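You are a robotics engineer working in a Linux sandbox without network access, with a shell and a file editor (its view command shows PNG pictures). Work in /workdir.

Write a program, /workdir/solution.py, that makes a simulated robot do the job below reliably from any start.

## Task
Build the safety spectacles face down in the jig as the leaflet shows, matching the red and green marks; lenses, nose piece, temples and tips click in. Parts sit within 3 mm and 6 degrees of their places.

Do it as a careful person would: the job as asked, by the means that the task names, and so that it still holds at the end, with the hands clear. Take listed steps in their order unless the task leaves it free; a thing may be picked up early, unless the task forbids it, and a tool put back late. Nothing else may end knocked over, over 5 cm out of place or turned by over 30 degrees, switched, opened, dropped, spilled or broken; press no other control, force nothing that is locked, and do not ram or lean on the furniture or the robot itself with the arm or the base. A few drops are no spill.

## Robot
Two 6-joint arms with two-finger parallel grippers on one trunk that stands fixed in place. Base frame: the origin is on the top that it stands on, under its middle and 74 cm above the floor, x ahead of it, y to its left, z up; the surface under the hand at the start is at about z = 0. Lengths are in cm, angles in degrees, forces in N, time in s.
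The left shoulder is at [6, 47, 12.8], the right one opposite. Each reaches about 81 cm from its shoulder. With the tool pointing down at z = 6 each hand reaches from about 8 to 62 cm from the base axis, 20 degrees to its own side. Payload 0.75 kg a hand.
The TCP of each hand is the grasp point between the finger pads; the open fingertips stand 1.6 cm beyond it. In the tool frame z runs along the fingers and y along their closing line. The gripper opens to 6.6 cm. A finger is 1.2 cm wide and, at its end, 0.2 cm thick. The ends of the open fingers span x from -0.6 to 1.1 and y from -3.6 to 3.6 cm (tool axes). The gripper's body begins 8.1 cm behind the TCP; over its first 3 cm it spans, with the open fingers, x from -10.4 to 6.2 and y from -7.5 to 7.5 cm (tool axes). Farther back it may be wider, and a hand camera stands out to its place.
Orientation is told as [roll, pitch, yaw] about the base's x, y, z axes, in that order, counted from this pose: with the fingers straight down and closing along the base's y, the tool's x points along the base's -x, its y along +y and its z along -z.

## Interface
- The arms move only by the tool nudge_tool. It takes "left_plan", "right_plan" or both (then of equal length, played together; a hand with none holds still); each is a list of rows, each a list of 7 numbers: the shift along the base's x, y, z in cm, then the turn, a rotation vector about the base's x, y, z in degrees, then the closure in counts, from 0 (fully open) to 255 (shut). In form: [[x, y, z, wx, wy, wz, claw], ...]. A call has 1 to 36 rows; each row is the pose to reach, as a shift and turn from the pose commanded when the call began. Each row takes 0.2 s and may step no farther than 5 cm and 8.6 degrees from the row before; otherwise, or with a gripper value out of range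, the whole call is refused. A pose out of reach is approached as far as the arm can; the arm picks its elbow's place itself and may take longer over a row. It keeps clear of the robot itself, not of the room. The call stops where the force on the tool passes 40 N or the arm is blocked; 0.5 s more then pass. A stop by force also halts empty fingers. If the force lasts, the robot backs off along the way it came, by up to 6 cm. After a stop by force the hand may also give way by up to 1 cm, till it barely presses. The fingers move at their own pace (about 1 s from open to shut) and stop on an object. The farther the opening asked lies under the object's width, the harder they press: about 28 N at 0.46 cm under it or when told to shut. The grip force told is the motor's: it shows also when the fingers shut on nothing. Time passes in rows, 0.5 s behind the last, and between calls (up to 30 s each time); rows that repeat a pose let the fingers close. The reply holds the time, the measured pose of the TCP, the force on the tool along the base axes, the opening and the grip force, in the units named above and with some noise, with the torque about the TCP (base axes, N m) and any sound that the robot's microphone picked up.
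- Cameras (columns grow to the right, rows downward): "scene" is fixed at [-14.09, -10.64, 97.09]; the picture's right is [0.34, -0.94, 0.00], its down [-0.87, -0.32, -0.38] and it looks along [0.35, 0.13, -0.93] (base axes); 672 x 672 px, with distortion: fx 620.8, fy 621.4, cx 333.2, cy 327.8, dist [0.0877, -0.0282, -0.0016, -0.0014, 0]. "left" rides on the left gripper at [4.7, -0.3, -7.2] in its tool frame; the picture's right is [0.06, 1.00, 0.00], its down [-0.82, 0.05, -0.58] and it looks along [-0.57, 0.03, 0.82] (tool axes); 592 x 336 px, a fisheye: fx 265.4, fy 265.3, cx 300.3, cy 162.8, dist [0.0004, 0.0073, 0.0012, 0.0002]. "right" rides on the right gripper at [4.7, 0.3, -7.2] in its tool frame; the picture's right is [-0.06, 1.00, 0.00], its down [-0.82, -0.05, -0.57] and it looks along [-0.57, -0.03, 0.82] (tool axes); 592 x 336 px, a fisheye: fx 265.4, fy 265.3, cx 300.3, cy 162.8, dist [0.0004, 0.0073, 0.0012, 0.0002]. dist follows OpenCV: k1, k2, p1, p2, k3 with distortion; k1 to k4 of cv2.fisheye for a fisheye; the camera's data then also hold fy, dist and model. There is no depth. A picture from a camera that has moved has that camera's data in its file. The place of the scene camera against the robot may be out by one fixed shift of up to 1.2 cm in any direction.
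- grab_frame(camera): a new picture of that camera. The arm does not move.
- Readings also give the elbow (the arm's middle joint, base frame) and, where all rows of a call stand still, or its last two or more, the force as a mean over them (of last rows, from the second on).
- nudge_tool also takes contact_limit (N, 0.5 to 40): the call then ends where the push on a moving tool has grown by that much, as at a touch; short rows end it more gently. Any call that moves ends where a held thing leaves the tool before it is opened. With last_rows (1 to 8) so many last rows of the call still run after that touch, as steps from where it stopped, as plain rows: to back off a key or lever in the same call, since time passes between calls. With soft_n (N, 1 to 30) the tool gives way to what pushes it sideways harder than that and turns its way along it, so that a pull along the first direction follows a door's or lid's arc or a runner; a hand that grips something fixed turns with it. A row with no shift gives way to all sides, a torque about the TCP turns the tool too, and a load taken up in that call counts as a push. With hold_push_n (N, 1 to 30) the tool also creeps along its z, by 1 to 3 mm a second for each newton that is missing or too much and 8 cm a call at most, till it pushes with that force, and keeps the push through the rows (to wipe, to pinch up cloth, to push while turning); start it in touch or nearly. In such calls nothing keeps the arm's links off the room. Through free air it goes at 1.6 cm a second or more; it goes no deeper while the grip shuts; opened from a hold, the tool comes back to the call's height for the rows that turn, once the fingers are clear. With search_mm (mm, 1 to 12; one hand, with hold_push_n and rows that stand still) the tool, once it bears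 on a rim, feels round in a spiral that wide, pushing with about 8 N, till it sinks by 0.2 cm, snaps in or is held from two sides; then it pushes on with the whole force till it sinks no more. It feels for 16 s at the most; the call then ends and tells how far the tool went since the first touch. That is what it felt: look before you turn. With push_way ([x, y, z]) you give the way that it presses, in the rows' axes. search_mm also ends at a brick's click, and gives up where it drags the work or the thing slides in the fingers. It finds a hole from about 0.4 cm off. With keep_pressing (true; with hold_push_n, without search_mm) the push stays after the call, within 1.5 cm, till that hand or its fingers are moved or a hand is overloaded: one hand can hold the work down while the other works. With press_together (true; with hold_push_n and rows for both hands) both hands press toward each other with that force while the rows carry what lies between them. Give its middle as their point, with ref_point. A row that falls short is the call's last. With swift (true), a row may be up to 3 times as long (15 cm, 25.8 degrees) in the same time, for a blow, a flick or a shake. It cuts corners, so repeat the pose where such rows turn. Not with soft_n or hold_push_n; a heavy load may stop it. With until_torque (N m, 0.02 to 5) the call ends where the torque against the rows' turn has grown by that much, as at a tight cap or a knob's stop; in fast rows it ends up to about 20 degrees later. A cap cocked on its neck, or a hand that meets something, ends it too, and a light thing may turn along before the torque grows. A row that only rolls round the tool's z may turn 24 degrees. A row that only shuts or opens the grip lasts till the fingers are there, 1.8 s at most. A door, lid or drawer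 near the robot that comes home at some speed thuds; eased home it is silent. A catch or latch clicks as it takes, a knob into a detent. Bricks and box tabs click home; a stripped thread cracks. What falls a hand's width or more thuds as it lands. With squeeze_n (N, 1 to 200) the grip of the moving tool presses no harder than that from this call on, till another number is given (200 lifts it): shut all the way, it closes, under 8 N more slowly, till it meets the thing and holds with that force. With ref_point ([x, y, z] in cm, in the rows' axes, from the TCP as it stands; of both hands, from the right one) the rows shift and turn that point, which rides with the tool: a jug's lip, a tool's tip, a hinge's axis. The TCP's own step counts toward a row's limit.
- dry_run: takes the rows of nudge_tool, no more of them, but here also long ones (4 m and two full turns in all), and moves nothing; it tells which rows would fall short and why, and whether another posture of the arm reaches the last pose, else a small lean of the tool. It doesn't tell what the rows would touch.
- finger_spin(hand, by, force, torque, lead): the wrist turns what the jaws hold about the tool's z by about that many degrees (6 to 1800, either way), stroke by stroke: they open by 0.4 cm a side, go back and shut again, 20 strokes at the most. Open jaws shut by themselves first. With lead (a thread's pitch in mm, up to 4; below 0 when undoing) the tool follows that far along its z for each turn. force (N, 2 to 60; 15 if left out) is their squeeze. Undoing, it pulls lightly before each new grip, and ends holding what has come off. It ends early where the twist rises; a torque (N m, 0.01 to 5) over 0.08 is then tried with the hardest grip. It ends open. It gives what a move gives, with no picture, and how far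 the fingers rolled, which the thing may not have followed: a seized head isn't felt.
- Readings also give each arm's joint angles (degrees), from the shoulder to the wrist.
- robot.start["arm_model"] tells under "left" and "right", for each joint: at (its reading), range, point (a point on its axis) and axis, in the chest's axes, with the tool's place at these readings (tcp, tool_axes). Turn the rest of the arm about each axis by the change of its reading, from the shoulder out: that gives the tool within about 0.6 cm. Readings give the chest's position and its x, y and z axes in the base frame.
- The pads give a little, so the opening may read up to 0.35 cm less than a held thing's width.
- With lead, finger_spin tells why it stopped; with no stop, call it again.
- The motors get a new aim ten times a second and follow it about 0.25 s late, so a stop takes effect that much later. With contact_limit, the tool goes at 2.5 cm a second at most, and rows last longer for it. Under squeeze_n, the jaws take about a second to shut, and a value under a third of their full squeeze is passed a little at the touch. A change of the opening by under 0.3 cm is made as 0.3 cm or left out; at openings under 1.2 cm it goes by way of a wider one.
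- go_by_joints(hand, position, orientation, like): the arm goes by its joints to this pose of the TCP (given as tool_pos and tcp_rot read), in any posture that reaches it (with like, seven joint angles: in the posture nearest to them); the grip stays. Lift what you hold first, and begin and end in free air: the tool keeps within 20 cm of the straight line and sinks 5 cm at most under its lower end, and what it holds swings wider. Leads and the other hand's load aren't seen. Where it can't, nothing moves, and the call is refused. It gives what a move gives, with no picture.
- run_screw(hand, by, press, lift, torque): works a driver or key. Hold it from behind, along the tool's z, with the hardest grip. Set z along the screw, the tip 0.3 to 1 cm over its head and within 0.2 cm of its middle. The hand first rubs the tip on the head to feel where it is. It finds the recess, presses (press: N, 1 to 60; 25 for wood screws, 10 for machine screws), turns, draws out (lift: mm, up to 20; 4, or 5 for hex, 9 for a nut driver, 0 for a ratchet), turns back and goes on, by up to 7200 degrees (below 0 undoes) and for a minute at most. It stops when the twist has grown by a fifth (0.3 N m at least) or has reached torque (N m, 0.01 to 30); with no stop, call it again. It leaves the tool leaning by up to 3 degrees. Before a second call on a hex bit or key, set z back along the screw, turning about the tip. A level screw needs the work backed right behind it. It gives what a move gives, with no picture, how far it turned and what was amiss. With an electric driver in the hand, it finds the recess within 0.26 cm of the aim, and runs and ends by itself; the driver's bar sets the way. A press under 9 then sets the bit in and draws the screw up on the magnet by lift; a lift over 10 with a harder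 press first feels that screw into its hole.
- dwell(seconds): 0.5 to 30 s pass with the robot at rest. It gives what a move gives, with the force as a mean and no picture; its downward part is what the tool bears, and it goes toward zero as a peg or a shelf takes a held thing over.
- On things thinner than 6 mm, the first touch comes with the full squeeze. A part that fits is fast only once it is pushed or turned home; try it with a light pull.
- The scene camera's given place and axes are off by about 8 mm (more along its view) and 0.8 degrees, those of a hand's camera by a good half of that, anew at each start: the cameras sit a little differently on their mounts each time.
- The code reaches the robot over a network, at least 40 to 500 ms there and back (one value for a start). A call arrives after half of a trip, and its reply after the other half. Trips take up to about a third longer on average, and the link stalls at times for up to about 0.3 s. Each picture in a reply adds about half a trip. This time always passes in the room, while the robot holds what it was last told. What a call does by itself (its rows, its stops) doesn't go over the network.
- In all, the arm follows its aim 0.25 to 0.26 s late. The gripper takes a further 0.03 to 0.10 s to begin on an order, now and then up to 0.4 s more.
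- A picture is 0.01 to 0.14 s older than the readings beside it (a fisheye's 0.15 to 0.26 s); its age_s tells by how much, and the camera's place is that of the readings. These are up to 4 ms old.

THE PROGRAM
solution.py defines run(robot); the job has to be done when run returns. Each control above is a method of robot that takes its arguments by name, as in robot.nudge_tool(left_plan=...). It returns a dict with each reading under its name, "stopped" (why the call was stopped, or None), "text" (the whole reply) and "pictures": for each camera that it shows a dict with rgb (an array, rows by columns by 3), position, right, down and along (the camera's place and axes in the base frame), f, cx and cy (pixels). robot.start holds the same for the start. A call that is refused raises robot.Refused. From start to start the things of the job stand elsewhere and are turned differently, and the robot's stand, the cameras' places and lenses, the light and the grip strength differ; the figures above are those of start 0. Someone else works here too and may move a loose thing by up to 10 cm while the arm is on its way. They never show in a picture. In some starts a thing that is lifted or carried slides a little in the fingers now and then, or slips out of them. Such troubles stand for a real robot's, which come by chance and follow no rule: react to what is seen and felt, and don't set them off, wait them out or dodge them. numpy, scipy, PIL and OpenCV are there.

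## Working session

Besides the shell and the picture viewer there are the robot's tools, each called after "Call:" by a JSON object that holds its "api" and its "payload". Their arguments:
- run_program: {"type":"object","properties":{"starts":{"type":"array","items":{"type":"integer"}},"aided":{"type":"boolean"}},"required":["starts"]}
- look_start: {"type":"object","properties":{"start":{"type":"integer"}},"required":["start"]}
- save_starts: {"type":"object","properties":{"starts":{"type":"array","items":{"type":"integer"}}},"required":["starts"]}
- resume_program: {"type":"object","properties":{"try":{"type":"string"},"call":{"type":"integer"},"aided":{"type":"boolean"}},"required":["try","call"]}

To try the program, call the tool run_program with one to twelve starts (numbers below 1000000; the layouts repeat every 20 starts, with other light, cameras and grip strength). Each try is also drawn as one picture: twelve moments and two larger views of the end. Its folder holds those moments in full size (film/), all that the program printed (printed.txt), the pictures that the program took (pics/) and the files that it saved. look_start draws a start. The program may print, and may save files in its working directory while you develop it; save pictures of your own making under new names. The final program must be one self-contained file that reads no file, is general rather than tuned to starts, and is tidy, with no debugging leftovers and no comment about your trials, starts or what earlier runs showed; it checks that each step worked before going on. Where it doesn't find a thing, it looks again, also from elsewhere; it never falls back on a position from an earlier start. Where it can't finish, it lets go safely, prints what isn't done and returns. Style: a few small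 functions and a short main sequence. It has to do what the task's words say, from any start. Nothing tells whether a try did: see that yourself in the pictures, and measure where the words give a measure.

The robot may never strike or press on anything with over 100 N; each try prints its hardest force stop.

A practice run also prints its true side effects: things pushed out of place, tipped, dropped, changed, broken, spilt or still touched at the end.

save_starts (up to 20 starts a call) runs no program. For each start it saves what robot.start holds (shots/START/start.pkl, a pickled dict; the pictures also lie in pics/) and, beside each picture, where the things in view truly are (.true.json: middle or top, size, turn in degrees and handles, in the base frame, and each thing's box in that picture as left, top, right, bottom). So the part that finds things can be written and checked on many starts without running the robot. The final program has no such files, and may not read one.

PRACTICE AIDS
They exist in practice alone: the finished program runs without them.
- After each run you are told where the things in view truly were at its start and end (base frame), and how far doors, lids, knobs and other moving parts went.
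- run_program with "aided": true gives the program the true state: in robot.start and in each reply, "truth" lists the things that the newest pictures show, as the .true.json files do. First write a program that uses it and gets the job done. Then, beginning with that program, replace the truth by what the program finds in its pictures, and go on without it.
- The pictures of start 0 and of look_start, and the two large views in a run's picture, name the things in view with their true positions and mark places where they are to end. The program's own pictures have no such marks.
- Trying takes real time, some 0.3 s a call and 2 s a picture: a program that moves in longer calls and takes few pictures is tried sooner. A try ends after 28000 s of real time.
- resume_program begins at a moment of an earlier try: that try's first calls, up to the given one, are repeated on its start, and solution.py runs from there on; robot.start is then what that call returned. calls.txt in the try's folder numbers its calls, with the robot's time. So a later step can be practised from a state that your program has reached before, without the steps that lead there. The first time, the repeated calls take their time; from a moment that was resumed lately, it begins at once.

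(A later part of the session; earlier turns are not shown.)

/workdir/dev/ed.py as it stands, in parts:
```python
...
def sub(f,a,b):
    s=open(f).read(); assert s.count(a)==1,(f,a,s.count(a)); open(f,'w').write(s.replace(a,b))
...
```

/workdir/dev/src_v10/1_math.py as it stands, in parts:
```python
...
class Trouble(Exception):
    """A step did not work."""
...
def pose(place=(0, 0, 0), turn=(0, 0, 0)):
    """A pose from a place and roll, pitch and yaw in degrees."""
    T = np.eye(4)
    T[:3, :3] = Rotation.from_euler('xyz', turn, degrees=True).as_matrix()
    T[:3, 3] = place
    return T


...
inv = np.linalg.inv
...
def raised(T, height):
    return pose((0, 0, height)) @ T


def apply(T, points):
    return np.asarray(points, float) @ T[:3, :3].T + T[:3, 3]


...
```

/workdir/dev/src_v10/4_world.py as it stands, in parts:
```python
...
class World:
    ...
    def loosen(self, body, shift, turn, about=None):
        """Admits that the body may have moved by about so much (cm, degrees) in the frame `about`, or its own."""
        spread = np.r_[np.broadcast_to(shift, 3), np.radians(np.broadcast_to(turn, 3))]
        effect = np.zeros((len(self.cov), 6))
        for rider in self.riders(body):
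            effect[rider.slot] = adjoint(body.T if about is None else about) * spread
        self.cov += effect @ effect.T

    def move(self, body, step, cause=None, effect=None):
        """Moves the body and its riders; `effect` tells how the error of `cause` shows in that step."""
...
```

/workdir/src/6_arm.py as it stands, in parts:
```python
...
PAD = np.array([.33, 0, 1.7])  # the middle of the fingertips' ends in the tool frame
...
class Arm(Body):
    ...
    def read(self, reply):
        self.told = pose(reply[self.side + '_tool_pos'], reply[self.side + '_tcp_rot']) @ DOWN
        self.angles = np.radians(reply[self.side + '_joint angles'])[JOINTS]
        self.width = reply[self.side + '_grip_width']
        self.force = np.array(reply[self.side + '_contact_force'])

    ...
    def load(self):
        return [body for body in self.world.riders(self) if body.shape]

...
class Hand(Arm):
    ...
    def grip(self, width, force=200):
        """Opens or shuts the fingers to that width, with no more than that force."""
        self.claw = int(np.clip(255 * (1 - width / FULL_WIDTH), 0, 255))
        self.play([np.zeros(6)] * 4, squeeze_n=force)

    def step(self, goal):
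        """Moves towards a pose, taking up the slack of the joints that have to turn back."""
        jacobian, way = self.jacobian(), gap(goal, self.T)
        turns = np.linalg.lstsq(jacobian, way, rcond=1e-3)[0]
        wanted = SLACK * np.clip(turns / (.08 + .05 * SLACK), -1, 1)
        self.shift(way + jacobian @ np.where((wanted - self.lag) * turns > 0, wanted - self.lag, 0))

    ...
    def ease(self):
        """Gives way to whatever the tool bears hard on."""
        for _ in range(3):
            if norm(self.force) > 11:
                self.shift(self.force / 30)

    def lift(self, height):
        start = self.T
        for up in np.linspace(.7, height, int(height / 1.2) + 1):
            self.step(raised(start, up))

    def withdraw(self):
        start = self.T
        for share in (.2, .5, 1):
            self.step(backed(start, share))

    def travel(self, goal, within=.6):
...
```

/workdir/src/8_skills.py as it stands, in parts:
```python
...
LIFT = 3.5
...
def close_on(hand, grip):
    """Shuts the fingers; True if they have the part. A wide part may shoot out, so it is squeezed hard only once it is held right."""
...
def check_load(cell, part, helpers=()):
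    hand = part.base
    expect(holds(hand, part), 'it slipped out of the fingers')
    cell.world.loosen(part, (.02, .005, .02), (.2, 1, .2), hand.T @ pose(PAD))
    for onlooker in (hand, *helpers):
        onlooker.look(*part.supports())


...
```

```bash
cd /workdir && cat src/8_skills.py
```

```text
# ---------------------------------------------------------------- choosing grips

# T is the tool's pose on the part. The grip lasts down to `slide` over the seat; if that is None, it does not get there.
Grip = namedtuple('Grip', 'cost hand T pinch opening slide')
TRIES = 12
LIFT = 3.5
DETOUR = 35  # what it costs to lay a part down and take it anew
ASIDE = [(0, 0), (0, 0), (0, .07), (0, -.07), (-.08, 0), (.08, 0), (0, .13), (0, -.13),
         (-.1, -.1), (.1, .1), (-.1, .1), (.1, -.1)]  # from the seat, try by try
YIELD = .055  # how far an arm gives way outward as it comes to bear on the frame


def laid(T, roll, slant):
    """The turn nearest to that roll in which a part, held by this grip, leaves the hand no more slanted than that."""
    along = (pose(turn=(roll, 0, 0)) @ T)[:3, 2]
    axis, tilt = np.cross(-along, (0, 0, 1)), np.radians(max(0, lean(-along) - slant))
    return screw((0, 0, 0, *axis / (norm(axis) + 1e-9) * tilt)) @ pose(turn=(roll, 0, 0)), tilt


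def pinches(cell, part):
    """The pinches on a part and on what has clicked into it, each with its frame on the part."""
    for rider in cell.world.riders(part):
        if rider is part or rider.clicked:
            yield from ((pinch, inv(part.T) @ rider.T @ pose(pinch.origin, pinch.turn)) for pinch in rider.kind.pinches)


def grips(cell, part):
    """All the grips that a hand reaches, each with its cost."""
    for (pinch, origin), flip, pitch in product(pinches(cell, part), (0, 180), range(-180, 180, 5)):
        T = origin @ hold((0, 0, 0), (0, pitch, flip)) @ pose((0, 0, pinch.depth))
        pick, slant = part.T @ T, lean(-(part.T @ T)[:3, 2])
        for hand in cell.hands if slant < 62 else ():
            cost = pinch.cost + max(0, slant - 45) / 5 + hand.strain(pick, backed(pick), raised(pick, LIFT))
            if cost == np.inf:
                continue
            cost += 6 * sum(missed.pinch is pinch and missed.T[:3, 2] @ T[:3, 2] > .97 for missed in part.missed)
            costs = {slide: 1.5 * slide + abs(pitch - pinch.pitch) / 8 + hand.strain(*seat_poses(part, T, slide))
                     for slide in ((2.5, 6.5) if part.kind is SHIELD else (.25,)) if pinch.pitch and abs(pitch) < 66}
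            costs[None] = DETOUR + 14 * min(laid(T, roll, 45)[1] for roll in part.rolls) + slant / 20
            for slide, (shallow, margin) in product(costs, ((0, 1.4), (0, .7), (.15, .7), (.3, .7), (.45, .7), (.6, .7))):
                if costs[slide] < np.inf and shallow < pinch.depth + .3:
                    yield Grip(cost + costs[slide] + 6 * shallow - margin, hand, T @ pose((0, 0, -shallow)), pinch,
                               pinch.width + margin, slide)


def seat_poses(part, T, slide):
    low = part.seat((0, 0, slide)) @ T
    return low, backed(low), part.seat((0, 0, part.kind.mouth + 2.5)) @ T


def cheapest_grip(cell, part):
    others = cell.world.obstacles(part, *cell.hands)
    own = Bulk([(rider.shape, inv(part.T) @ rider.T) for rider in cell.world.riders(part) if rider.shape])
    for grip in sorted(grips(cell, part), key=lambda grip: grip.cost):
        hand, pick, seat = grip.hand, part.T @ grip.T, seat_poses(part, grip.T, grip.slide) if grip.slide else ()
        if (all(hand.clears(others, T, grip.opening) for T in (pick, backed(pick)))
                and all(hand.clears(others, T, grip.opening, 1.1) for T in seat)
                and hand.clears(own, grip.T, grip.pinch.width + .3)):
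            return grip
    return Grip(np.inf, *[None] * 5)


def choose_grip(cell, part):
    grip = cheapest_grip(cell, part)
    if grip.slide or part.kind is not TEMPLE:
        return grip
    part.T = part.T @ pose(turn=(0, 0, 180))  # a temple is the same either way round
    return cheapest_grip(cell, part)


def grip_if(cell, part, moved, T):
    """The best grip on a part, were that other part, or itself, at pose T."""
    moved.T, T = T, moved.T
    grip, moved.T = choose_grip(cell, part), T
    return grip


def next_part(cell):
    """The first part that is not in yet; of a pair, the one that has failed less, is lost, or leaves better grips for both."""
    def cost(first, second):
        return choose_grip(cell, first).cost + grip_if(cell, second, first, first.seat()).cost

    def turn(part):
        return part.base not in cell.hands, [p.kind for p in cell.parts].index(part.kind), part.tries // 4, bool(part.shape)

    waiting = sorted((part for part in cell.parts if not part.done()), key=turn)
    pair = [part for part in waiting if turn(part) == turn(waiting[0]) and part.shape and part.base is cell.bench]
    if len(pair) == 2 and cost(*pair[::-1]) < cost(*pair) - 1:
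        return pair[1]
    return waiting[0] if waiting else None


# ---------------------------------------------------------------- handling parts

def confirm(hand, part):
    """Looks whether the part still lies where it is thought to."""
    hand.look(part)
    if not part.seen():
        part.shape = None
        raise Trouble('it is not where it was')


def holds(hand, part):
    return part.base is hand and hand.width > part.grip.pinch.width / 2 - .05


def close_on(hand, grip):
    """Shuts the fingers; True if they have the part. A wide part may shoot out, so it is squeezed hard only once it is held right."""
    hand.ease()
    wide = grip.pinch.width > 1.1
    hand.grip(0, 10 if wide else 200)
    if wide and grip.slide and abs(hand.width - grip.pinch.width) < .6:
        hand.grip(0)
    return (-.55 if grip.slide else -.8) < hand.width - grip.pinch.width < .3


def take(cell, part):
    grip = part.grip = choose_grip(cell, part)
    if not grip.hand:
        part.shape = None
        raise Trouble('there is no room to grip it')
    hand = cell.ready(grip.hand, grip.opening)
    hand.travel(backed(part.T @ grip.T))
    confirm(hand, part)
    expect(not part.done(), 'it is in its seat after all')
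    hand.go(backed(part.T @ grip.T, .4), .25)
    hand.look(part)
    hand.go(pick := part.T @ grip.T, .09, tries=14)
    if part.missed and hand.force[2] < 5 and not hand.clears(cell.world.obstacles(part, hand), raised(pick, -.2), grip.opening):
        hand.sink(hand, raised(pick, -.6), .12, 4, give=1)  # down to what it lies on
    part.missed.append(grip)
    if not close_on(hand, grip):
        hand.grip(grip.opening)
        hand.withdraw()
        cell.world.loosen(part, .3, 4)
        raise Trouble('the fingers missed it')
    part.base = hand
    aside = apply(inv(hand.T) @ part.T @ grip.T, PAD)[1]
    cell.world.move(part, pose(-aside * hand.T[:3, 1]))
    cell.world.loosen(part, (.08, .04, .08), (2, 3, 2), hand.T @ pose(PAD))
    hand.lift(LIFT)
    check_load(cell, part)
    part.missed = []


def check_load(cell, part, helpers=()):
    hand = part.base
    expect(holds(hand, part), 'it slipped out of the fingers')
    cell.world.loosen(part, (.02, .005, .02), (.2, 1, .2), hand.T @ pose(PAD))
    for onlooker in (hand, *helpers):
        onlooker.look(*part.supports())


def carried(part, offset):
    """The tool's pose that brings the part that far from its seat."""
    return part.seat(offset) @ inv(part.T) @ part.base.T


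def reaches_seat(cell, part):
    """Whether the frame is still in the jig, and the hand can bring the part to its seat as it lies in the fingers."""
    hand, slide, obstacles = part.base, part.grip.slide, cell.world.obstacles(*cell.hands)
    return slide and (part is cell.frame or cell.frame.near_seat(.6, .6, 8)) and all(
        hand.posture(T) is not None and obstacles.room(hand.housing, T) > 0 for T in seat_poses(part, inv(part.T) @ hand.T, slide))


def hover(cell, part, aside, helpers):
    """Brings the part just over the mouth of its seat, from above, so that the joints' slack is taken up."""
    hand, mouth = part.base, part.mouth()
    hand.go(carried(part, (*aside, mouth + 2.5)), .3)
    check_load(cell, part, helpers)
    expect(reaches_seat(cell, part), 'it cannot be brought to its seat like this')
    hand.step(carried(part, (*aside, mouth + 2.1)))
    hand.sink(part, part.seat((*aside, mouth + 1.5)), .25, 10)
    if norm(gap(part.seat(), part.T)[3:]) > .7:
        hand.step(carried(part, (*aside, min(part.height() - .2, mouth + 1.3))))
    hand.sink(part, part.seat((*aside, mouth + .9)), .25, 10)
    check_load(cell, part, helpers)
    hand.sink(part, part.seat((*aside, mouth + .25)), .2, 10, care=8)
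    hand.lead = np.zeros(3)


def lay(hand, part, aside):
    """Lowers the frame till it touches, and a lens till it nearly does."""
    hand.sink(part, part.seat((*aside, part.mouth() + .15 if part.kind is LENS else 0)), .12, 3, give=.25)


def thread(hand, part, aside):
    """Slides a shield down its temple."""
    if engage(hand, part, aside):
        hand.sink(part, part.seat((*aside, part.grip.slide)), .55, 4)


def plug(hand, part, aside):
    """Pushes a part in till it clicks. Feeling round may turn it in the fingers or bend a temple, so that comes last."""
    if not engage(hand, part, aside) and part.jams and part.kind is not TIP:
        hand.relax()
        hand.feel()
    if part.near_seat(.35, part.kind.mouth - .17, 10):
        hand.sink(part, part.seat((*aside, -.5)), .25, 28, give=6)


def engage(hand, part, aside):
    """Lowers a part lightly into the mouth of its seat; False if it stays on the edge."""
    hand.sink(part, part.seat((*aside, part.kind.mouth - .35)), .13, 5, give=1)
    return hand.world.clicked or part.height() < part.kind.mouth - .17


def back_out(cell, part):
    hand = part.base
    hand.lift(max(1, part.kind.mouth + 2.5 - part.height()))
    cell.world.loosen(part, (.05, .01, .05), (.5, 2, .5), hand.T @ pose(PAD))


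def insert(cell, part):
    """Tries the part in its seat, each time a little farther from where that is seen to be, and lets it go there."""
    hand, mouth = part.base, part.kind.mouth
    enter = {FRAME: lay, LENS: lay, SHIELD: thread}.get(part.kind, plug)
    cell.use(hand).travel(carried(part, (0, 0, mouth + 2.7)))
    helpers = cell.helpers(hand, part.seat((0, 0, mouth + .5))[:3, 3])
    inward = (hand.shoulder - part.T[:3, 3])[:2]
    for aside in np.multiply(ASIDE, 1 + part.jams % 3 / 2) + YIELD * inward / norm(inward) * (part.kind in (NOSE, TEMPLE)):
        hover(cell, part, aside, helpers)
        enter(hand, part, aside)
        hand.relax()
        if part is not cell.frame:
            cell.nudged()
        if part.kind.play and not cell.world.clicked:
            check_load(cell, part, helpers)
        if cell.world.clicked or part.near_seat(part.kind.play, part.kind.low, 7):
            return leave(cell, part, helpers)
        back_out(cell, part)
    part.jams += 1
    raise Trouble('it does not go in')


def let_go(part, base):
    hand, part.base = part.base, base
    hand.grip(part.grip.opening)
    hand.withdraw()


def leave(cell, part, helpers):
    """Lets go of a part in or over its seat, and looks where it has come to rest."""
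    hand = part.base
    let_go(part, part.home)
    cell.world.move(part, part.seat() @ inv(part.T))
    for rider in cell.world.riders(part):
        cell.world.loosen(cell.world.put(rider, rider.base, rider.T), .03, 1)
    if not cell.world.clicked:
        cell.world.loosen(part, (.08, .08, .1), 1)
    inspect(cell, part, (hand, *helpers))


def inspect(cell, part, onlookers):
    """Looks at a part at its seat. Unless it has clicked it must show well there, if need be from more sides, or counts as lost."""
    clicked, eyes, proof = cell.world.clicked, [], 0
    for k, hand in enumerate([*onlookers, onlookers[0], onlookers[0]]):
        if k >= len(onlookers) and (clicked or proof > .35 or not cell.face(cell.use(hand), part.T[:3, 3], 15, -30, eyes)):
            break
        hand.look(*part.supports(), *[part] * (not clicked))
        eyes.append(hand.camera.T[:3, 3])
        proof += max(0, (part.match or 0) - .35)
    if not (clicked or proof > .35):
        part.shape = None


def press(cell, lens):
    """Pushes a lens home with the shut fingertips, drawing it to the middle of its rim as they bear on it."""
    hand = lens.grip.hand
    touch = raised(lens.grip.T, .25)
    spot = pose((lens.T - lens.seat())[:3, 3]) @ lens.seat() @ touch
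    cell.ready(hand, 0).travel(raised(spot, 2), .3)
    hand.step(raised(spot, 1.4))
    hand.sink(hand, raised(spot, .3), .25, 10)
    hand.lead = np.zeros(3)
    hand.sink(hand, raised(spot, -.8), .2, 3)
    hand.sink(hand, raised(lens.seat() @ touch, -.8), .3, 25, give=6, care=5)
    hand.relax()
    hand.lift(3)
    if cell.world.clicked:
        cell.world.put(lens, lens.home, lens.seat())
    cell.world.loosen(lens, *((.03, 1) if cell.world.clicked else (.2, 3)))
    cell.nudged()
    inspect(cell, lens, [hand])


def resting_places(cell, part):
    """Free places on the table where the hand can lay its part, in random order: cost, the tool's pose, the part's at rest."""
    hand, grip, random = part.base, inv(part.T) @ part.base.T, cell.world.random
    obstacles, bulk = cell.world.obstacles(hand), hand.bulk(part.grip.opening)
    drops = np.linspace(-3, 3, 20000).clip(0)  # if the fingers find no room, it is let go from a little higher
    for drop, (x, y, yaw, slant) in zip(drops, random.uniform((9, -48, 0, 25), (48, 48, 360, 70), (len(drops), 4))):
        spot, roll = pose((x, y, 0), (0, 0, yaw)), random.choice(part.rolls)
        turn, tilt = laid(grip, roll, slant)
        rest, tilted = (raised(spot @ T, -apply(T, part.model.wire)[:, 2].min()) for T in (pose(turn=(roll, 0, 0)), turn))
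        tool, around = raised(tilted @ grip, drop), apply(rest, part.model.wire) * (1, 1, 0) + (0, 0, 3)
        cost = hand.strain(tool, raised(tool, 3)) + 25 * (tilt + drop) + norm(rest[:3, 3] - cell.bench.T[:3, 3]) / 15
        if (cost < np.inf and obstacles.distance(around, 3) > 2.8 and hand.clears(obstacles, raised(tool, .4), part.grip.opening)
                and obstacles.room(bulk, raised(tool, 2.5), 3) > 2):
            yield cost, tool, rest


def best_place(cell, part):
    """The tool's pose that lays the part where it is best taken up again; if no place serves, it is to be turned over next."""
    choices = []
    for cost, tool, rest in sorted(islice(resting_places(cell, part), 200), key=lambda place: place[0])[:100]:
        if sum(direct for _, direct, _, _ in choices) < 5:
            again = grip_if(cell, part, part, rest)
            choices.append((cost + again.cost, bool(again.slide), rest, tool))
    expect(choices, 'there is no free place to lay it down')
    _, direct, rest, tool = min(choices, key=lambda choice: choice[0])
    if not direct:
        part.rolls = [-90 * round(rest[2, 1])]
    return tool


def set_down(cell, part):
    hand, goal = part.base, best_place(cell, part)
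    hand.travel(raised(goal, 2.5))
    hand.look()
    hand.step(raised(goal, 1.5))
    hand.sink(hand, raised(goal, .6), .3, 10)
    hand.lead = np.zeros(3)
    hand.sink(hand, raised(goal, -1), .2, 4.5, give=.5)
    hand.relax()
    let_go(part, None)
    part.shape = None


def mount(cell, part):
    """Brings one part from wherever it is into its seat, or at least into a better position for that."""
    cell.world.clicked = False
    cell.leaflet.shape.berth = BERTH if part.tries < 4 else 0  # a part that keeps failing may lie against the leaflet
    if not part.shape:
        cell.find(part)
    if part.base in cell.hands or not (part.done() or part.kind is LENS and part.near_seat(.2, .25, 5)):
        if part.base not in cell.hands:
            take(cell, part)
        if not reaches_seat(cell, part):
            return set_down(cell, part)
        insert(cell, part)
    if part.kind is LENS and not cell.world.clicked and part.near_seat(.8, .6, 10):
        press(cell, part)
    part.clicked = cell.world.clicked
    expect(part.done(), 'it is not in its seat')
    if part is cell.frame:
        cell.level()


def recover(cell, part):
    """After a trouble the hand gets clear of the seat; what has left it lies there or has to be found again."""
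    hand = part.base
    if hand in cell.hands:
        hand.grip(0)
        at_seat = part.near_seat(.6, part.kind.mouth + .5, 15)
        if cell.world.clicked or at_seat and not holds(hand, part):
            leave(cell, part, ())
        elif at_seat:
            back_out(cell, part)
        elif not holds(hand, part):
            part.base = part.shape = None
            hand.lift(3)
    part.clicked = cell.world.clicked


def review(cell):
    """Looks at the finished spectacles from both sides, as a hard push may have levered the frame up onto a pin."""
    frame, eyes, seen = cell.frame, [], False
    cell.world.loosen(frame, .15, 1.5)
    for hand in cell.hands:
        if cell.face(cell.use(hand), frame.T[:3, 3], 17, -30, eyes):
            hand.look(frame)
            eyes.append(hand.camera.T[:3, 3])
            seen |= frame.seen()
    if eyes and not seen:
        frame.shape = None
    expect(frame.done(), 'the frame has left its seat')


def attempt(cell, step, *things):
    """Runs a step; True unless it met with trouble."""
    try:
        step(cell, *things)
        return True
    except (Trouble, cell.robot.Refused) as trouble:
        print(*(thing.name + ':' for thing in things), trouble)
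        return False


def build(cell):
    """Mounts part after part; if one keeps failing, it is laid down and the work ends."""
    while (part := next_part(cell)) and part.tries + 2 * part.jams < TRIES:
        part.tries += 1
        if not attempt(cell, mount, part):
            attempt(cell, recover, part)
        if all(other.done() for other in cell.parts):
            attempt(cell, review)
    if part and part.base in cell.hands:
        attempt(cell, set_down, part)


def run(robot):
    cell = Cell(robot)
    if attempt(cell, Cell.settle):
        build(cell)
    for hand in cell.hands:
        attempt(cell, Cell.park, hand)
    missing = [part.name for part in cell.parts if not part.done()]
    print('Not done: ' + ', '.join(missing) if missing else 'The spectacles are built.')
```

```bash
cd /workdir && cat /tmp/t9.py; cat dev/x5.py; cat dev/dbg.py; cat dev/mk_cell.py; cat dev/ed.py; cat dev/sum.sh; ls runs 2>/dev/null | tail -5; ls | tail -20
```

```text
exec(open('/workdir/dev/mk_cell.py').read())
import time
for run in sys.argv[1:]:
  start,S=pickle.load(open(f'/workdir/runs/{run}/snaps.pkl','rb')); M=pickle.load(open(f'/workdir/runs/{run}/marks.pkl','rb'))
  c,D=at_mark(run,list(M)[-1]); restore(c.world,S[-1][4])
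  for p in c.parts: p.clicked=p.kind not in (FRAME,SHIELD)
  f=c.frame; c.world.move(f,f.seat()@pose((0,.3,.3),(2.6,-3,-2))@inv(f.T))
  t=time.time(); g=choose_grip(c,f)
  print(run,c.bench.T[:2,3].round(),'%.1fs'%(time.time()-t),'%.1f'%g.cost,g.hand and gtext(g))

_review = review; UPSET = [2]
def told(c, what):
    t = [t for t in SEEN if 'frame' in t['name']]
    log(what, c.frame.done(), rel(c.frame.seat(), c.frame), 'true', t and (t[0]['centre'], t[0].get('tilt'), t[0]['yaw']))
    print(what, c.frame.done(), rel(c.frame.seat(), c.frame), 'true', t and (t[0]['centre'], t[0].get('tilt'), t[0]['yaw']))
def review(c):
    mark(c, 'review%d' % len(MARKS))
    try: _review(c)
    finally: told(c, 'REVIEW')
    if UPSET[0]:
        UPSET[0] -= 1; f = c.frame; c.world.clicked = False
        r = np.random.default_rng(NOW[0]); a = r.uniform(0, 2 * np.pi); aside = .42 * np.cos(a), .42 * np.sin(a)
        kept = f.T; c.world.move(f, pose((0, 0, 0))); f.done = lambda: False
        try: take(c, f)
        finally: del f.done
        h = f.base; h.go(carried(f, (*aside, 2)), .15); h.look(); h.go(carried(f, (*aside, 1.2)), .1)
        h.sink(f, f.seat((*aside, .45)), .12, 3, give=.25); h.relax(); let_go(f, f.home)
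        c.world.move(f, f.seat() @ inv(f.T)); c.level(); log('UPSET', aside)
        try: _review(c)
        finally: told(c, 'AFTER UPSET')

import pickle as _pk, time as _tm, traceback as _tb
np.set_printoptions(precision=2, suppress=True, linewidth=200)
SNAPS = []; CALLS = []; VERBOSE = True; LOG = []; MARKS = {}; TRUTH = {}; CELL = [None]; NOW = [0, 0.]; STATE = None; ONLY = None
SEEN = []; HIST = []
def true_of(p):
    key = p.name.split()[-1]; est = apply(p.T, (p.model.wire.min(0) + p.model.wire.max(0)) / 2)
    c = [t for t in SEEN if key in t['name'] and (key not in ('lens', 'temple') or t['name'].startswith(p.colour))]
    if not c: return None
    t = min(c, key=lambda t: norm(np.array(t['centre']) - est)); return est - t['centre'], t
def terr(p):
    a = true_of(p)
    if a is None: return '(unseen)'
    b = true_of(p.home) if isinstance(p.home, Part) else None
    return '(err %s tilt %s yaw %s z %s)' % (a[0] - (b[0] if b else 0), a[1].get('tilt'), a[1]['yaw'], a[1]['centre'][2])
def log(*a): LOG.append('%4d %5.0f ' % tuple(NOW) + ' '.join(map(str, a)))
def short(n): return ''.join(x[:3] for x in n.split() if x not in ('side', 'ear'))
def world_state(w): return dict(cov=w.cov.copy(), bodies={b.name: (None if b.T is None else b.T.copy(), getattr(b, 'base', None) and b.base.name, getattr(b, 'angles', None), getattr(b, 'width', None), b.match, b.shape is not None) for b in w.bodies})
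def rel(a, b):
    T = inv(a.T if hasattr(a, 'T') and not isinstance(a, np.ndarray) else a) @ (b if isinstance(b, np.ndarray) else b.T)
    return np.r_[T[:3, 3], Rotation.from_matrix(T[:3, :3]).as_euler('xyz', degrees=True)]
_vinit = View.__init__
def vinit(s, p): _vinit(s, p); s.pic = p
View.__init__ = vinit
def snapping(f):
    def g(w, view, camera, bodies, *a):
        if getattr(w, 'inner', 0): return f(w, view, camera, bodies, *a)
        before = world_state(w); t = _tm.process_time(); w.inner = 1
        try: f(w, view, camera, bodies, *a)
        finally: w.inner = 0
        pic = dict(view.pic); pic['rgb'] = cv2.imencode('.jpg', np.asarray(pic['rgb'], np.uint8), [1, 97, cv2.IMWRITE_JPEG_SAMPLING_FACTOR, cv2.IMWRITE_JPEG_SAMPLING_FACTOR_444])[1]
        SNAPS.append((pic, camera.name, [b.name for b in bodies], before, world_state(w)))
        watch = [d[0] for d in (a[0] if a else [])]
        moved = ''.join(' |%s moved %s' % (short(b.name), rel(inv(before['bodies'][camera.name][0]) @ before['bodies'][b.name][0], inv(camera.T) @ b.T)) for b in dict.fromkeys(watch))
        log('   look', len(SNAPS) - 1, camera.name[:1], '%.1fs' % (_tm.process_time() - t), ' '.join('%s:%.2f' % (short(b.name), b.match) for b in bodies if b.match is not None and (b.match < .6 or b.name in ('bench', 'frame') or b in watch or len(bodies) < 3)), moved)
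    return g
World.fit = snapping(World.fit); World.observe = snapping(World.observe)
class Counted:
    def __init__(s, robot, start=None): s.robot, s.Refused = robot, robot.Refused; s.start = start or robot.start
    def __getattr__(s, k):
        def call(**kw):
            r = getattr(s.robot, k)(**kw); NOW[0] += 1; NOW[1] = r.get('time_s', NOW[1])
            CALLS.append((NOW[0], k, kw, {a: b for a, b in r.items() if a not in ('pictures', 'text', 'truth')}, {n: [p[x] for x in ('position', 'right', 'down', 'along')] for n, p in (r.get('pictures') or {}).items()}))
            for t in r.get('truth') or []: TRUTH[t['name']] = t
            if r.get('truth'): SEEN[:] = r['truth']; HIST.append((NOW[0], r['truth']))
            if r.get('heard') or r.get('stopped'): log('   !!', r.get('heard'), r.get('stopped'))
            if 'search_mm' in kw: log('   search', [l for l in r['text'].split('\n') if not l.startswith(('left', 'right', 'chest', 'time', 'truth'))][:3])
            return r
        return call
def mark(c, name):
    extra = {b.name: {k: v for k, v in vars(b).items() if isinstance(v, (np.ndarray, int, float, str, bool, np.floating, np.integer, np.bool_)) and k != 'slot'} for b in c.world.bodies}
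    MARKS[name] = (NOW[0], world_state(c.world), extra); log('MARK', name)
def restore(w, st):
    D = {b.name: b for b in w.bodies}; w.cov = st['cov'].copy()
    for n, (T, base, ang, width, match, known) in st['bodies'].items():
        b = D[n]; b.T = None if T is None else T.copy(); b.base = D.get(base); b.match = match
        if hasattr(b, 'model'): b.shape = b.model if known else None
        if n == 'leaflet': b.shape = (b.shape or leaflet_shape()) if known else None; b.tracked = False
        if ang is not None: b.angles = ang
        if width is not None: b.width = width
    return D
def state_of(a):
    out = []
    for x in a:
        if isinstance(x, Part): out += [short(x.name), rel(x.seat(), x), terr(x)]
        elif isinstance(x, Hand): out += [x.side[0], 'w%.2f' % x.width] + ([rel(x.load()[0].seat(), x.load()[0])] if x.load() and not any(isinstance(y, Part) for y in a) else [])
    return out
def gtext(r): return '%s %s w%.2f open %.1f %s' % (r.hand.side, 'direct' if r.slide else 'STAGE', r.pinch.width, r.opening, rel(np.eye(4), r.T @ pose(PAD) @ DOWN).round(1))
def traced(f, entry=False):
    def g(*a, **k):
        t = _tm.process_time()
        try: r = f(*a, **k)
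        except Trouble as e: log(' ', f.__name__, 'TROUBLE', e); raise
        show = (r.hand.side, 'direct' if r.slide else 'STAGE', 'w', r.pinch.width, 'open %.1f' % r.opening, rel(np.eye(4), r.T @ pose(PAD) @ DOWN), '%.1fs' % (_tm.process_time() - t)) if isinstance(r, Grip) else [(rel(np.eye(4), x[0]), '%.2f' % x[1]) for x in r[:1]] if f.__name__ == 'recognise' else (r,) if isinstance(r, (bool, np.bool_)) else ()
        log(' ', f.__name__, *show, *state_of(a), *([np.array(a[-1])] if f.__name__ in ('examine',) else []), *(['inhand', rel(a[1].T @ a[1].grip.T, a[1].grip.hand), 'grip', gtext(a[1].grip)] if f.__name__ == 'take' else []))
        return r
    return g
for _n in 'take hover lay thread plug press set_down recognise leave recover'.split():
    if _n in globals(): globals()[_n] = traced(globals()[_n])
Cell.examine = traced(Cell.examine)
_face = Cell.face
def face(c, hand, target, *a):
    r = _face(c, hand, target, *a); s = hand.camera.T[:3, 3] - target
    log('  face', hand.side[0], r, 'far %.0f az %.0f el %.0f' % (norm(s), np.degrees(np.arctan2(s[1], s[0])), 90 - lean(s))); return r
Cell.face = face
TRACE = []
_sink = Hand.sink
def sink(s, body, goal, *a, **k):
    n = NOW[0]; _sink(s, body, goal, *a, **k); TRACE.append((n, NOW[0], goal, body.T.copy(), a, k))
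    log('    sink', NOW[0] - n, 'off', body.T[:3, 3] - goal[:3, 3], 'F', s.force.round(0), 'lead', s.lead)
Hand.sink = sink
_go = Hand.go
def go(s, goal, within=.4, *a, **k):
    n = NOW[0]; r = _go(s, goal, within, *a, **k)
    if np.min(within) < .15 or not r: log('   go', r, NOW[0] - n, rel(goal @ pose(PAD), s.T @ pose(PAD)), s.force.round(0))
    return r
Hand.go = go
DROP = {}; FAILS = {}; GIVE_UP = [99]
_play = Hand.play
def play(s, rows, **k):
    load = s.load(); name = load and short(load[0].name)
    if name and name in DROP and load[0].grip.slide and s.claw == 255 and np.any(rows):
        plan = DROP[name]
        if plan < 1 and len(rows) > 8 or plan >= 1 and (load[0].near_seat(1, load[0].kind.mouth + plan, 20)):
            del DROP[name]
            if plan < 1: _play(s, rows[:int(len(rows) * plan) + 1], **k)
            log('DROP', name, load[0].T[:3, 3] - CELL[0].bench.T[:3, 3])
            s.claw = int(np.clip(255 * (1 - (s.width + 1.2) / FULL_WIDTH), 0, 255)); _play(s, [np.zeros(6)] * 6); raise Trouble('dropped on purpose')
    return _play(s, rows, **k)
Hand.play = play
_done = Part.done
Part.done = lambda p: _done(p) or any(FAILS.get(q, 0) >= GIVE_UP[0] for q in (p, *p.supports()))
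_mount = mount
def mount(c, part):
    CELL[0] = c; name = short(part.name)
    if ONLY and name not in ONLY or NOW[0] > 2600: raise SystemExit
    mark(c, name + str(sum(k.startswith(name) for k in MARKS)))
    try: _mount(c, part)
    except Trouble as e: log('TROUBLE', part.name, e); FAILS[part] = FAILS.get(part, 0) + 1 + 2 * ('nowhere' in str(e)); raise
    finally: log('END', short(part.name), _done(part), rel(part.seat(), part), terr(part), 'frame', rel(c.frame.seat(), c.frame), terr(c.frame))
_recover = recover
def recover(c, part):
    _recover(c, part)
    if FAILS.get(part, 0) >= GIVE_UP[0] and part.base in c.hands: set_down(c, part)
_settle = Cell.settle
def settle(c):
    if not STATE: return _settle(c)
    n, st, extra = RESUME[1]; D = restore(c.world, st); NOW[0] = n
    for name, b in D.items(): vars(b).update(extra[name])
Cell.settle = settle
_run = run
def run(robot):
    global RESUME
    if STATE:
        import base64, zlib
        RESUME = _pk.loads(zlib.decompress(base64.b64decode(STATE)))
    robot = Counted(robot, STATE and RESUME[0])
    if 'plan_drops' in globals(): plan_drops(robot.start)
    try: _run(robot)
    except SystemExit: pass
    except Exception: log(_tb.format_exc()); raise
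    finally:
        if CELL[0]:
            for p in CELL[0].parts: log('FINAL', short(p.name), _done(p), rel(p.seat(), p))
        open('log.txt', 'w').write('\n'.join(LOG) + '\n')
        _pk.dump((dict(robot.start), SNAPS), open('snaps.pkl', 'wb')); _pk.dump(CALLS, open('calls.pkl', 'wb')); _pk.dump(MARKS, open('marks.pkl', 'wb')); _pk.dump(TRACE, open('trace.pkl', 'wb')); _pk.dump(HIST, open('truth.pkl', 'wb'))
exec(open('/workdir/dev/off.py').read())
def at_mark(run,name):
    start,_=pickle.load(open(f'/workdir/runs/{run}/snaps.pkl','rb')); M=pickle.load(open(f'/workdir/runs/{run}/marks.pkl','rb'))
    c=Cell(Fake(start)); n,st,extra=M[name]; D=restore(c.world,st)
    for k,b in D.items(): vars(b).update(extra[k])
    return c,D
S,V,W,F,A,C,K=('/workdir/src/'+n for n in ('2_shapes.py','3_view.py','4_world.py','5_find.py','6_arm.py','7_cell.py','8_skills.py'))
def sub(f,a,b):
    s=open(f).read(); assert s.count(a)==1,(f,a,s.count(a)); open(f,'w').write(s.replace(a,b))
def between(f,a,b,new):
    s=open(f).read(); i=s.index(a); j=s.index(b,i); open(f,'w').write(s[:i]+new+s[j:])
for d in $(ls -d /workdir/runs/$1_* | sort -t t -k3 -n); do echo "$(basename $d): $(awk '$3=="hover"{h++} $3=="search"{s++} $3=="press"{p++} $3=="DROP"{d="D"} /left the tool/&&$3=="!!"{d="S"} $3=="END"{printf "%s%s%s%s%s%s@%s ", $4, ($5=="True"?"+":"-"), (h>1?h:""), (s?"s"s:""), (p>1?"p"p:""), d, $2; h=s=p=0; d=""}' $d/log.txt)"; done
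041_start126
041_start133
041_start135
041_start138
041_start142
dev
pics
runs
shots
solution.py
src
start0
```

```bash
cd /workdir && cat src/4_world.py src/1_math.py
```

```text
# ---------------------------------------------------------------- where things are

class Body:
    """Something with a pose T; its error is a twist in the base frame, held at `slot` in the world's state."""

    def __init__(self, world, name, T, shape=None):
        self.name, self.T, self.shape = name, T, shape
        self.slot = slice(len(world.cov), len(world.cov) + 6)
        self.base = None  # what it rides on
        self.tracked = True  # whether pictures are searched for its edges
        self.match, self.proof = None, 0  # the share of its edges that the last picture bore out, and how many those were
        world.cov = np.pad(world.cov, (0, 6))
        world.bodies.append(self)

    def correct(self, twist):
        self.T = screw(twist) @ self.T

    def solids(self):
        return [(self.shape, self.T)] if self.shape else []


class World:
    def __init__(self, reading):
        self.reading, self.bodies, self.cov = reading, [], np.zeros((0, 0))
        self.random = np.random.default_rng(0)
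        self.clicked = False  # whether a click has been heard since work on the present part began

    def riders(self, body):
        """The body and all that moves with it."""
        return [body] + [r for b in self.bodies if b.base is body for r in self.riders(b)]

    def put(self, body, base, T):
        """Starts the body anew at pose T, as well known as its base."""
        body.base, body.T = base, T
        self.cov[body.slot] = self.cov[base.slot]
        self.cov[:, body.slot] = self.cov[:, base.slot]
        return body

    def loosen(self, body, shift, turn, about=None):
        """Admits that the body may have moved by about so much (cm, degrees) in the frame `about`, or its own."""
        spread = np.r_[np.broadcast_to(shift, 3), np.radians(np.broadcast_to(turn, 3))]
        effect = np.zeros((len(self.cov), 6))
        for rider in self.riders(body):
            effect[rider.slot] = adjoint(body.T if about is None else about) * spread
        self.cov += effect @ effect.T

    def move(self, body, step, cause=None, effect=None):
        """Moves the body and its riders; `effect` tells how the error of `cause` shows in that step."""
        change = np.eye(len(self.cov))
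        for rider in self.riders(body):
            rider.T = step @ rider.T
            change[rider.slot, rider.slot] = adjoint(step)
            if cause:
                change[rider.slot, cause.slot] = effect
        self.cov = change @ self.cov @ change.T

    def scene(self):
        return [solid for body in self.bodies for solid in body.solids()]

    def obstacles(self, *but):
        apart = [rider for body in but for rider in self.riders(body)]
        return Bulk([solid for body in self.bodies if body not in apart for solid in body.solids()])

    def sight(self, view, camera, body):
        """The body's visible edge samples, with how they move in the picture with the state; None if too few."""
        parts = [(apply(T, edges[0]), *edges[1:]) for shape, T in body.solids()
                 for edges in [view.edges(shape, T, self.scene(), camera.T)]]
        if sum(len(p[0]) for p in parts) < 8:
            return None
        points, across, change, weight = map(np.concatenate, zip(*parts))
        to_camera = inv(camera.T)
        pixels = view.project(apply(to_camera, points))
        pull = np.array([((view.project(apply(to_camera, points + d)) - pixels) * across).sum(1)
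                         for d in np.eye(3) * 1e-4]).T * 1e4
        slope = np.zeros((len(points), len(self.cov)))
        slope[:, body.slot] = np.c_[pull, np.cross(points, pull)]
        slope[:, camera.slot] -= slope[:, body.slot]
        return points, pixels, across, change, weight, slope

    def spread(self, slope):
        """How many pixels the less certain samples may be off."""
        return np.percentile(np.einsum('ni,ni->n', slope @ self.cov, slope), 80) ** .5

    def posterior(self, slope, weight):
        return np.linalg.solve(np.eye(len(self.cov)) + self.cov @ (slope.T * weight) @ slope, self.cov)

    def correct(self, errors):
        for body in self.bodies:
            body.correct(errors[body.slot])

    def search(self, view, camera, body):
        """Draws poses for a body whose place in the picture is too uncertain to follow its edges, and heeds the best."""
        points, pixels, across, change, weight, slope = self.sight(view, camera, body)
        few = self.random.permutation(len(points))[:150]
        pick = np.eye(len(self.cov))[body.slot] - np.eye(len(self.cov))[camera.slot]
        prior = pick @ self.cov @ pick.T
        middle, blur = points.mean(0), np.clip(self.spread(slope) / 4, 2, 8)
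        twists = self.random.multivariate_normal(np.zeros(6), prior * 1.5, 4000, check_valid='ignore')
        for _ in range(4):
            turns = Rotation.from_rotvec(twists[:, 3:]).as_matrix()
            moved = (points[few] - middle) @ turns.transpose(0, 2, 1) + (
                middle + twists[:, :3] + np.cross(twists[:, 3:], middle))[:, None]
            score = view.contrast(view.project(apply(inv(camera.T), moved)), across[few], change[few], blur)
            best = twists[np.argsort(-score)[:25]]
            scatter = .3 * np.cov(best.T) + prior * (blur / self.spread(slope) / 2) ** 2
            twists = np.repeat(best, 40, 0) + self.random.multivariate_normal(np.zeros(6), scatter, 1000, check_valid='ignore')
            blur = max(2, blur * .65)
        weight = np.full(len(points), 2 / len(points))
        self.cov = self.posterior(slope, weight)
        self.correct(self.cov @ (slope.T * weight) @ slope[:, body.slot] @ best[0])

    def fit(self, view, camera, bodies):
        """Corrects all poses by how the edges of these bodies lie in the picture."""
        for body in bodies:
            body.match = None
        for body in bodies:
            sight = self.sight(view, camera, body)
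            if sight and self.spread(sight[-1]) > 5:
                self.search(view, camera, body)
        total, reach = np.zeros(len(self.cov)), {}
        for narrowing in (1, .6, .3, 0):
            rows = []
            for body in bodies:
                if sight := self.sight(view, camera, body):
                    _, pixels, across, change, weight, slope = sight
                    wide = max(2, narrowing * reach.setdefault(body, np.clip(2 + 2.5 * self.spread(slope), 3, 12)))
                    miss, clear = view.locate(pixels, across, change, wide)
                    body.proof = weight @ ((abs(miss) < 1) & (clear > 0))
                    body.match = body.proof / weight.sum()
                    belief = 1 if narrowing else np.clip((body.match - .4) / .3, 0, 1)
                    rows.append((slope, miss, weight * clear * belief, np.full(len(miss), wide / 4)))
            if not rows:
                return
            slope, miss, weight, scale = map(np.concatenate, zip(*rows))
            step = np.zeros(len(total))
            for softening in (3, 1.5, 1):
                trust = weight / (1 + ((miss - slope @ step) / scale / softening) ** 2)
                cov = self.posterior(slope, trust)
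                step = cov @ (slope.T * trust) @ (miss + slope @ total) - total
            self.correct(step)
            total += step
        self.cov = (cov + cov.T) / 2

    def remember(self):
        return self.cov.copy(), [dict(vars(body)) for body in self.bodies]

    def recall(self, memory):
        self.cov = memory[0].copy()
        for body, state in zip(self.bodies, memory[1]):
            vars(body).update(state)

    def observe(self, view, camera, bodies, doubts):
        """Fits the picture. Where a body in doubt is not borne out, it tries again with that body loosened."""
        before = self.remember()
        self.fit(view, camera, bodies)
        for body, looseness in doubts:
            if body.match is not None and body.match < .72:
                first, match, proof = self.remember(), body.match, body.proof
                self.recall(before)
                self.loosen(body, *looseness)
                loosened = self.remember()
                self.fit(view, camera, bodies)
                if (body.match or 0) > max(.65, match + .15) and body.proof > 1.15 * proof + 3:
                    before = loosened
                else:
                    self.recall(first)

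"""Builds the safety spectacles in the jig.

Solid models of the bench, the parts and the fingers are laid on the edges in the hand cameras' pictures.
One Kalman filter holds their poses together with the arms' joint offsets and the cameras' mounts, and the
hands are steered by it. Lengths are in cm; poses are 4x4 matrices in the base frame unless said otherwise.
"""
from collections import namedtuple
from itertools import islice, product

import cv2
import numpy as np
from scipy.linalg import expm
from scipy.ndimage import binary_dilation, binary_erosion, binary_opening
from scipy.spatial import ConvexHull
from scipy.spatial.distance import cdist
from scipy.spatial.transform import Rotation
from scipy.stats.qmc import Halton


class Trouble(Exception):
    """A step did not work."""


def expect(holds, otherwise):
    if not holds:
        raise Trouble(otherwise)


# ---------------------------------------------------------------- poses

def pose(place=(0, 0, 0), turn=(0, 0, 0)):
    """A pose from a place and roll, pitch and yaw in degrees."""
    T = np.eye(4)
    T[:3, :3] = Rotation.from_euler('xyz', turn, degrees=True).as_matrix()
    T[:3, 3] = place
    return T


def pose_from_axes(place, axes):
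    T = pose(place)
    T[:3, :3] = Rotation.from_matrix(np.transpose(axes)).as_matrix()
    return T


inv = np.linalg.inv
DOWN = pose(turn=(0, 180, 0))  # the tool's axes with the fingers straight down


def raised(T, height):
    return pose((0, 0, height)) @ T


def apply(T, points):
    return np.asarray(points, float) @ T[:3, :3].T + T[:3, 3]


def screw(twist):
    """The motion along a twist (shift, turn in radians)."""
    x, y, z, a, b, c = twist
    return expm(np.array([[0, -c, b, x], [c, 0, -a, y], [-b, a, 0, z], [0, 0, 0, 0]]))


def adjoint(T):
    R = T[:3, :3]
    return np.block([[R, np.cross(T[:3, 3], R.T).T], [np.zeros((3, 3)), R]])


def gap(goal, T):
    """The shift and the rotation vector in degrees that take T to the goal."""
    return np.r_[goal[:3, 3] - T[:3, 3], Rotation.from_matrix(goal[:3, :3] @ T[:3, :3].T).as_rotvec(degrees=True)]


def lean(direction):
    """Degrees from straight up."""
    return np.degrees(np.arctan2(norm(direction[:2]), direction[2]))


def norm(v):
    return np.linalg.norm(v, axis=-1)
```

```bash
cd /workdir && export OMP_NUM_THREADS=1 OPENBLAS_NUM_THREADS=1 && cp -r src dev/src_v11 && cat > /tmp/e1.py <<'EOF'
exec(open('/workdir/dev/ed.py').read())
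sub(A,'''    def lift(self, height):
        start = self.T
        for up in np.linspace(.7, height, int(height / 1.2) + 1):
            self.step(raised(start, up))
''','''    def lift(self, height):
        """Raises the tool; False if something holds it down."""
        start = self.T
        for up in np.linspace(.7, height, int(height / 1.2) + 1):
            self.step(raised(start, up))
            if self.stopped or self.force[2] < -25:
                self.ease()
                return False
        return True
''')
sub(K,'''    if not close_on(hand, grip):
        hand.grip(grip.opening)
        hand.withdraw()
        cell.world.loosen(part, .3, 4)
        raise Trouble('the fingers missed it')
    part.base = hand
    aside = apply(inv(hand.T) @ part.T @ grip.T, PAD)[1]
    cell.world.move(part, pose(-aside * hand.T[:3, 1]))
    cell.world.loosen(part, (.08, .04, .08), (2, 3, 2), hand.T @ pose(PAD))
    hand.lift(LIFT)
    check_load(cell, part)
''','''    base, rest = part.base, part.T
    if not (close_on(hand, grip) and lift_off(cell, part)):
        let_go(part, base)
        cell.world.move(part, rest @ inv(part.T))
        cell.world.loosen(part, .3, 4)
        raise Trouble('the fingers did not get it')
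    check_load(cell, part)
''')
sub(K,'''def take(cell, part):
''','''def lift_off(cell, part):
    """Lifts the part that the fingers have shut on; False if it sticks."""
    hand = part.base = part.grip.hand
    aside = apply(inv(hand.T) @ part.T @ part.grip.T, PAD)[1]
    cell.world.move(part, pose(-aside * hand.T[:3, 1]))
    cell.world.loosen(part, (.08, .04, .08), (2, 3, 2), hand.T @ pose(PAD))
    return hand.lift(LIFT)


def let_go(part, base):
    hand, part.base = part.grip.hand, base
    hand.grip(part.grip.opening)
    hand.withdraw()


def take(cell, part):
''')
sub(K,'''def let_go(part, base):
    hand, part.base = part.base, base
    hand.grip(part.grip.opening)
    hand.withdraw()


def leave''','''def leave''')
EOF
python /tmp/e1.py; cat > /tmp/lf.py <<'EOF'
import pickle,glob,numpy as np,sys
# forces in upward nudges with shut fingers
out=[]
for d in sorted(glob.glob('/workdir/runs/03[4-9]_*')+glob.glob('/workdir/runs/041_*')):
    try: C=pickle.load(open(d+'/calls.pkl','rb'))
    except Exception: continue
    for n,k,kw,r,_ in C:
        if k!='nudge_tool': continue
        s='left' if 'left_plan' in kw else 'right'; p=np.array(kw[s+'_plan'])
        if p[-1,2]>.4 and len(p)<3 and r[s+'_contact_force'][2]<-16: out.append((r[s+'_contact_force'][2],d[-12:],n,round(r[s+'_grip_width'],2),bool(r['stopped'])))
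out.sort(); print(len(out)); print(*out[:30],sep='\n')
EOF
python /tmp/lf.py
```

```text
3
(-28.6, '/036_start92', 778, 1.06, False)
(-20.0, '/037_start96', 833, 0.99, False)
(-19.1, '/037_start96', 723, 0.99, False)
```

```bash
cd /workdir && grep -n '!!' runs/041_start135/log.txt | grep -v snap | grep -v click | head; cat /tmp/c.py; python - <<'EOF'
import pickle,numpy as np
np.set_printoptions(precision=2,suppress=True,linewidth=200)
C=pickle.load(open('/workdir/runs/041_start135/calls.pkl','rb'))
i=[j for j,c in enumerate(C) if c[3].get('stopped')][0]
for n,k,kw,r,_ in C[i-6:i+6]:
    if k!='nudge_tool': print(n,k); continue
    s='left' if 'left_plan' in kw else 'right'; p=np.array(kw[s+'_plan'])
    print(n,s,len(p),p[-1],r[s+'_tool_pos'],r[s+'_contact_force'],r[s+'_grip_width'],r['stopped'])
C=pickle.load(open('/workdir/runs/036_start92/calls.pkl','rb'))
for n,k,kw,r,_ in C[773:783]:
    if k!='nudge_tool': print(n,k); continue
    s='left' if 'left_plan' in kw else 'right'; p=np.array(kw[s+'_plan'])
    print(n,s,len(p),p[-1],r[s+'_tool_pos'],r[s+'_contact_force'],r[s+'_grip_width'],r['stopped'])
EOF
```

```text
343: 853  1139    !! None stopped in row 2 (right hand): the force on the tool passed its limit at 40 N (the readings are from after the stop); the commanded pose is now the measured one
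344: 854  1140    !! None stopped in row 3 (right hand): the force on the tool passed its limit at 40 N (the readings are from after the stop); the commanded pose is now the measured one
347: 856  1143    !! None stopped in row 7 (right hand): the force on the tool passed its limit at 44 N (the readings are from after the stop); the commanded pose is now the measured one
352: 858  1146    !! None stopped in row 6 (right hand): the force on the tool passed its limit at 42 N (the readings are from after the stop); the commanded pose is now the measured one
357: 860  1150    !! None stopped in row 7 (right hand): the force on the tool passed its limit at 40 N (the readings are from after the stop); the commanded pose is now the measured one
import pickle,sys,numpy as np
np.set_printoptions(precision=2,suppress=True,linewidth=200)
run=sys.argv[1]; C=pickle.load(open(f'runs/{run}/calls.pkl','rb'))
a,b=map(int,sys.argv[2:4])
for n,k,kw,r,_ in C:
    if a<=n<=b and k=='nudge_tool':
        s=[x for x in kw if x.endswith('_plan')][0][:-5]
        print(n,len(kw[s+'_plan']),np.array(kw[s+'_plan'][-1]),'pos',r[s+'_tool_pos'],r[s+'_tcp_rot'],'F',r[s+'_contact_force'],'w',r[s+'_grip_width'],r[s+'_finger_force'],(r['stopped'] or '')[:90])
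847 right 1 [  0.02  -0.21   0.04  -0.14   0.01  -0.44 188.  ] [36.22, -21.48, 3.94] [0.3, 1.0, -4.4] 1.7 None
848 right 1 [  0.1   -0.     0.18   0.47  -0.24  -0.11 188.  ] [36.39, -21.5, 4.23] [2.1, 1.6, -2.2] 1.7 None
849 right 1 [ -0.19  -0.11  -1.09  -0.68   1.66   0.21 188.  ] [36.45, -21.56, 4.27] [-0.8, 0.1, 1.0] 1.7 None
850 right 1 [ -0.16   0.1   -0.19  -0.08   0.43   0.21 188.  ] [36.41, -21.54, 4.13] [-1.0, -0.7, 1.5] 1.7 None
851 right 4 [  0.   0.   0.   0.   0.   0. 255.] [36.36, -21.55, 4.08] [0.7, -1.9, 2.6] 1.0 None
852 right 1 [  0.2    0.11   1.82   0.57  -1.4    0.24 255.  ] [36.37, -21.55, 4.13] [8.2, 5.2, -12.4] 1.0 None
853 right 2 [  0.14  -0.04   2.11   0.4   -0.62  -0.14 255.  ] [36.42, -21.5, 4.26] [0.5, 0.1, 0.6] 1.0 stopped in row 2 (right hand): the force on the tool passed its limit at 40 N (the readings are from after the stop); the commanded pose is now the measured one
854 right 3 [  0.18   0.01   4.03   1.42  -1.81   0.08 255.  ] [36.49, -21.55, 4.78] [-1.8, -3.9, 5.3] 1.0 stopped in row 3 (right hand): the force on the tool passed its limit at 40 N (the readings are from after the stop); the commanded pose is now the measured one
855 grab_frame
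856 right 24 [ -2.6   16.97  14.31   1.42   1.2    0.53 255.  ] [36.54, -20.85, 4.84] [-1.6, -2.5, 3.8] 1.0 stopped in row 7 (right hand): the force on the tool passed its limit at 44 N (the readings are from after the stop); the commanded pose is now the measured one
857 right 4 [  0.   0.   0.   0.   0.   0. 255.] [36.54, -20.86, 4.85] [-0.3, -1.0, 1.6] 1.0 None
858 right 24 [ -4.02  17.66  18.34   6.41  -5.4    1.16 255.  ] [36.57, -20.53, 4.91] [0.1, -1.4, -0.2] 1.0 stopped in row 6 (right hand): the force on the tool passed its limit at 42 N (the readings are from after the stop); the commanded pose is now the measured one
774 right 1 [  0.03   0.49   0.96   1.7   -0.31   0.05 161.  ] [26.24, -29.39, 3.12] [0.3, 2.6, -2.6] 2.4 None
775 right 1 [  0.13   0.09   0.16   0.15  -0.12   0.49 161.  ] [26.23, -29.37, 3.21] [0.6, 1.1, -2.4] 2.4 None
776 right 4 [  0.   0.   0.   0.   0.   0. 255.] [26.21, -29.32, 3.28] [0.5, -1.0, -0.5] 1.03 None
777 right 1 [ -0.09   0.01   0.76   0.09   0.2   -0.13 255.  ] [26.2, -29.41, 3.87] [-0.6, -0.9, -4.8] 1.03 None
778 right 1 [  0.     0.09   1.51   0.11   0.12   0.15 255.  ] [26.1, -29.45, 4.19] [2.7, 0.6, -28.6] 1.06 None
779 right 2 [  0.13   0.1    2.59   0.74  -0.83  -0.53 255.  ] [26.22, -29.04, 7.84] [-0.6, -1.4, -2.2] 1.02 None
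780 grab_frame
781 right 24 [  5.54  25.24   7.1   61.86 -14.69  -9.03 255.  ] [31.96, -4.04, 15.33] [-2.8, -5.3, -0.3] 1.02 None
782 right 21 [  3.85  13.84 -10.96  21.83   1.34  -3.81 255.  ] [35.53, 9.94, 4.03] [-3.2, -6.9, 1.0] 1.02 None
783 grab_frame
```

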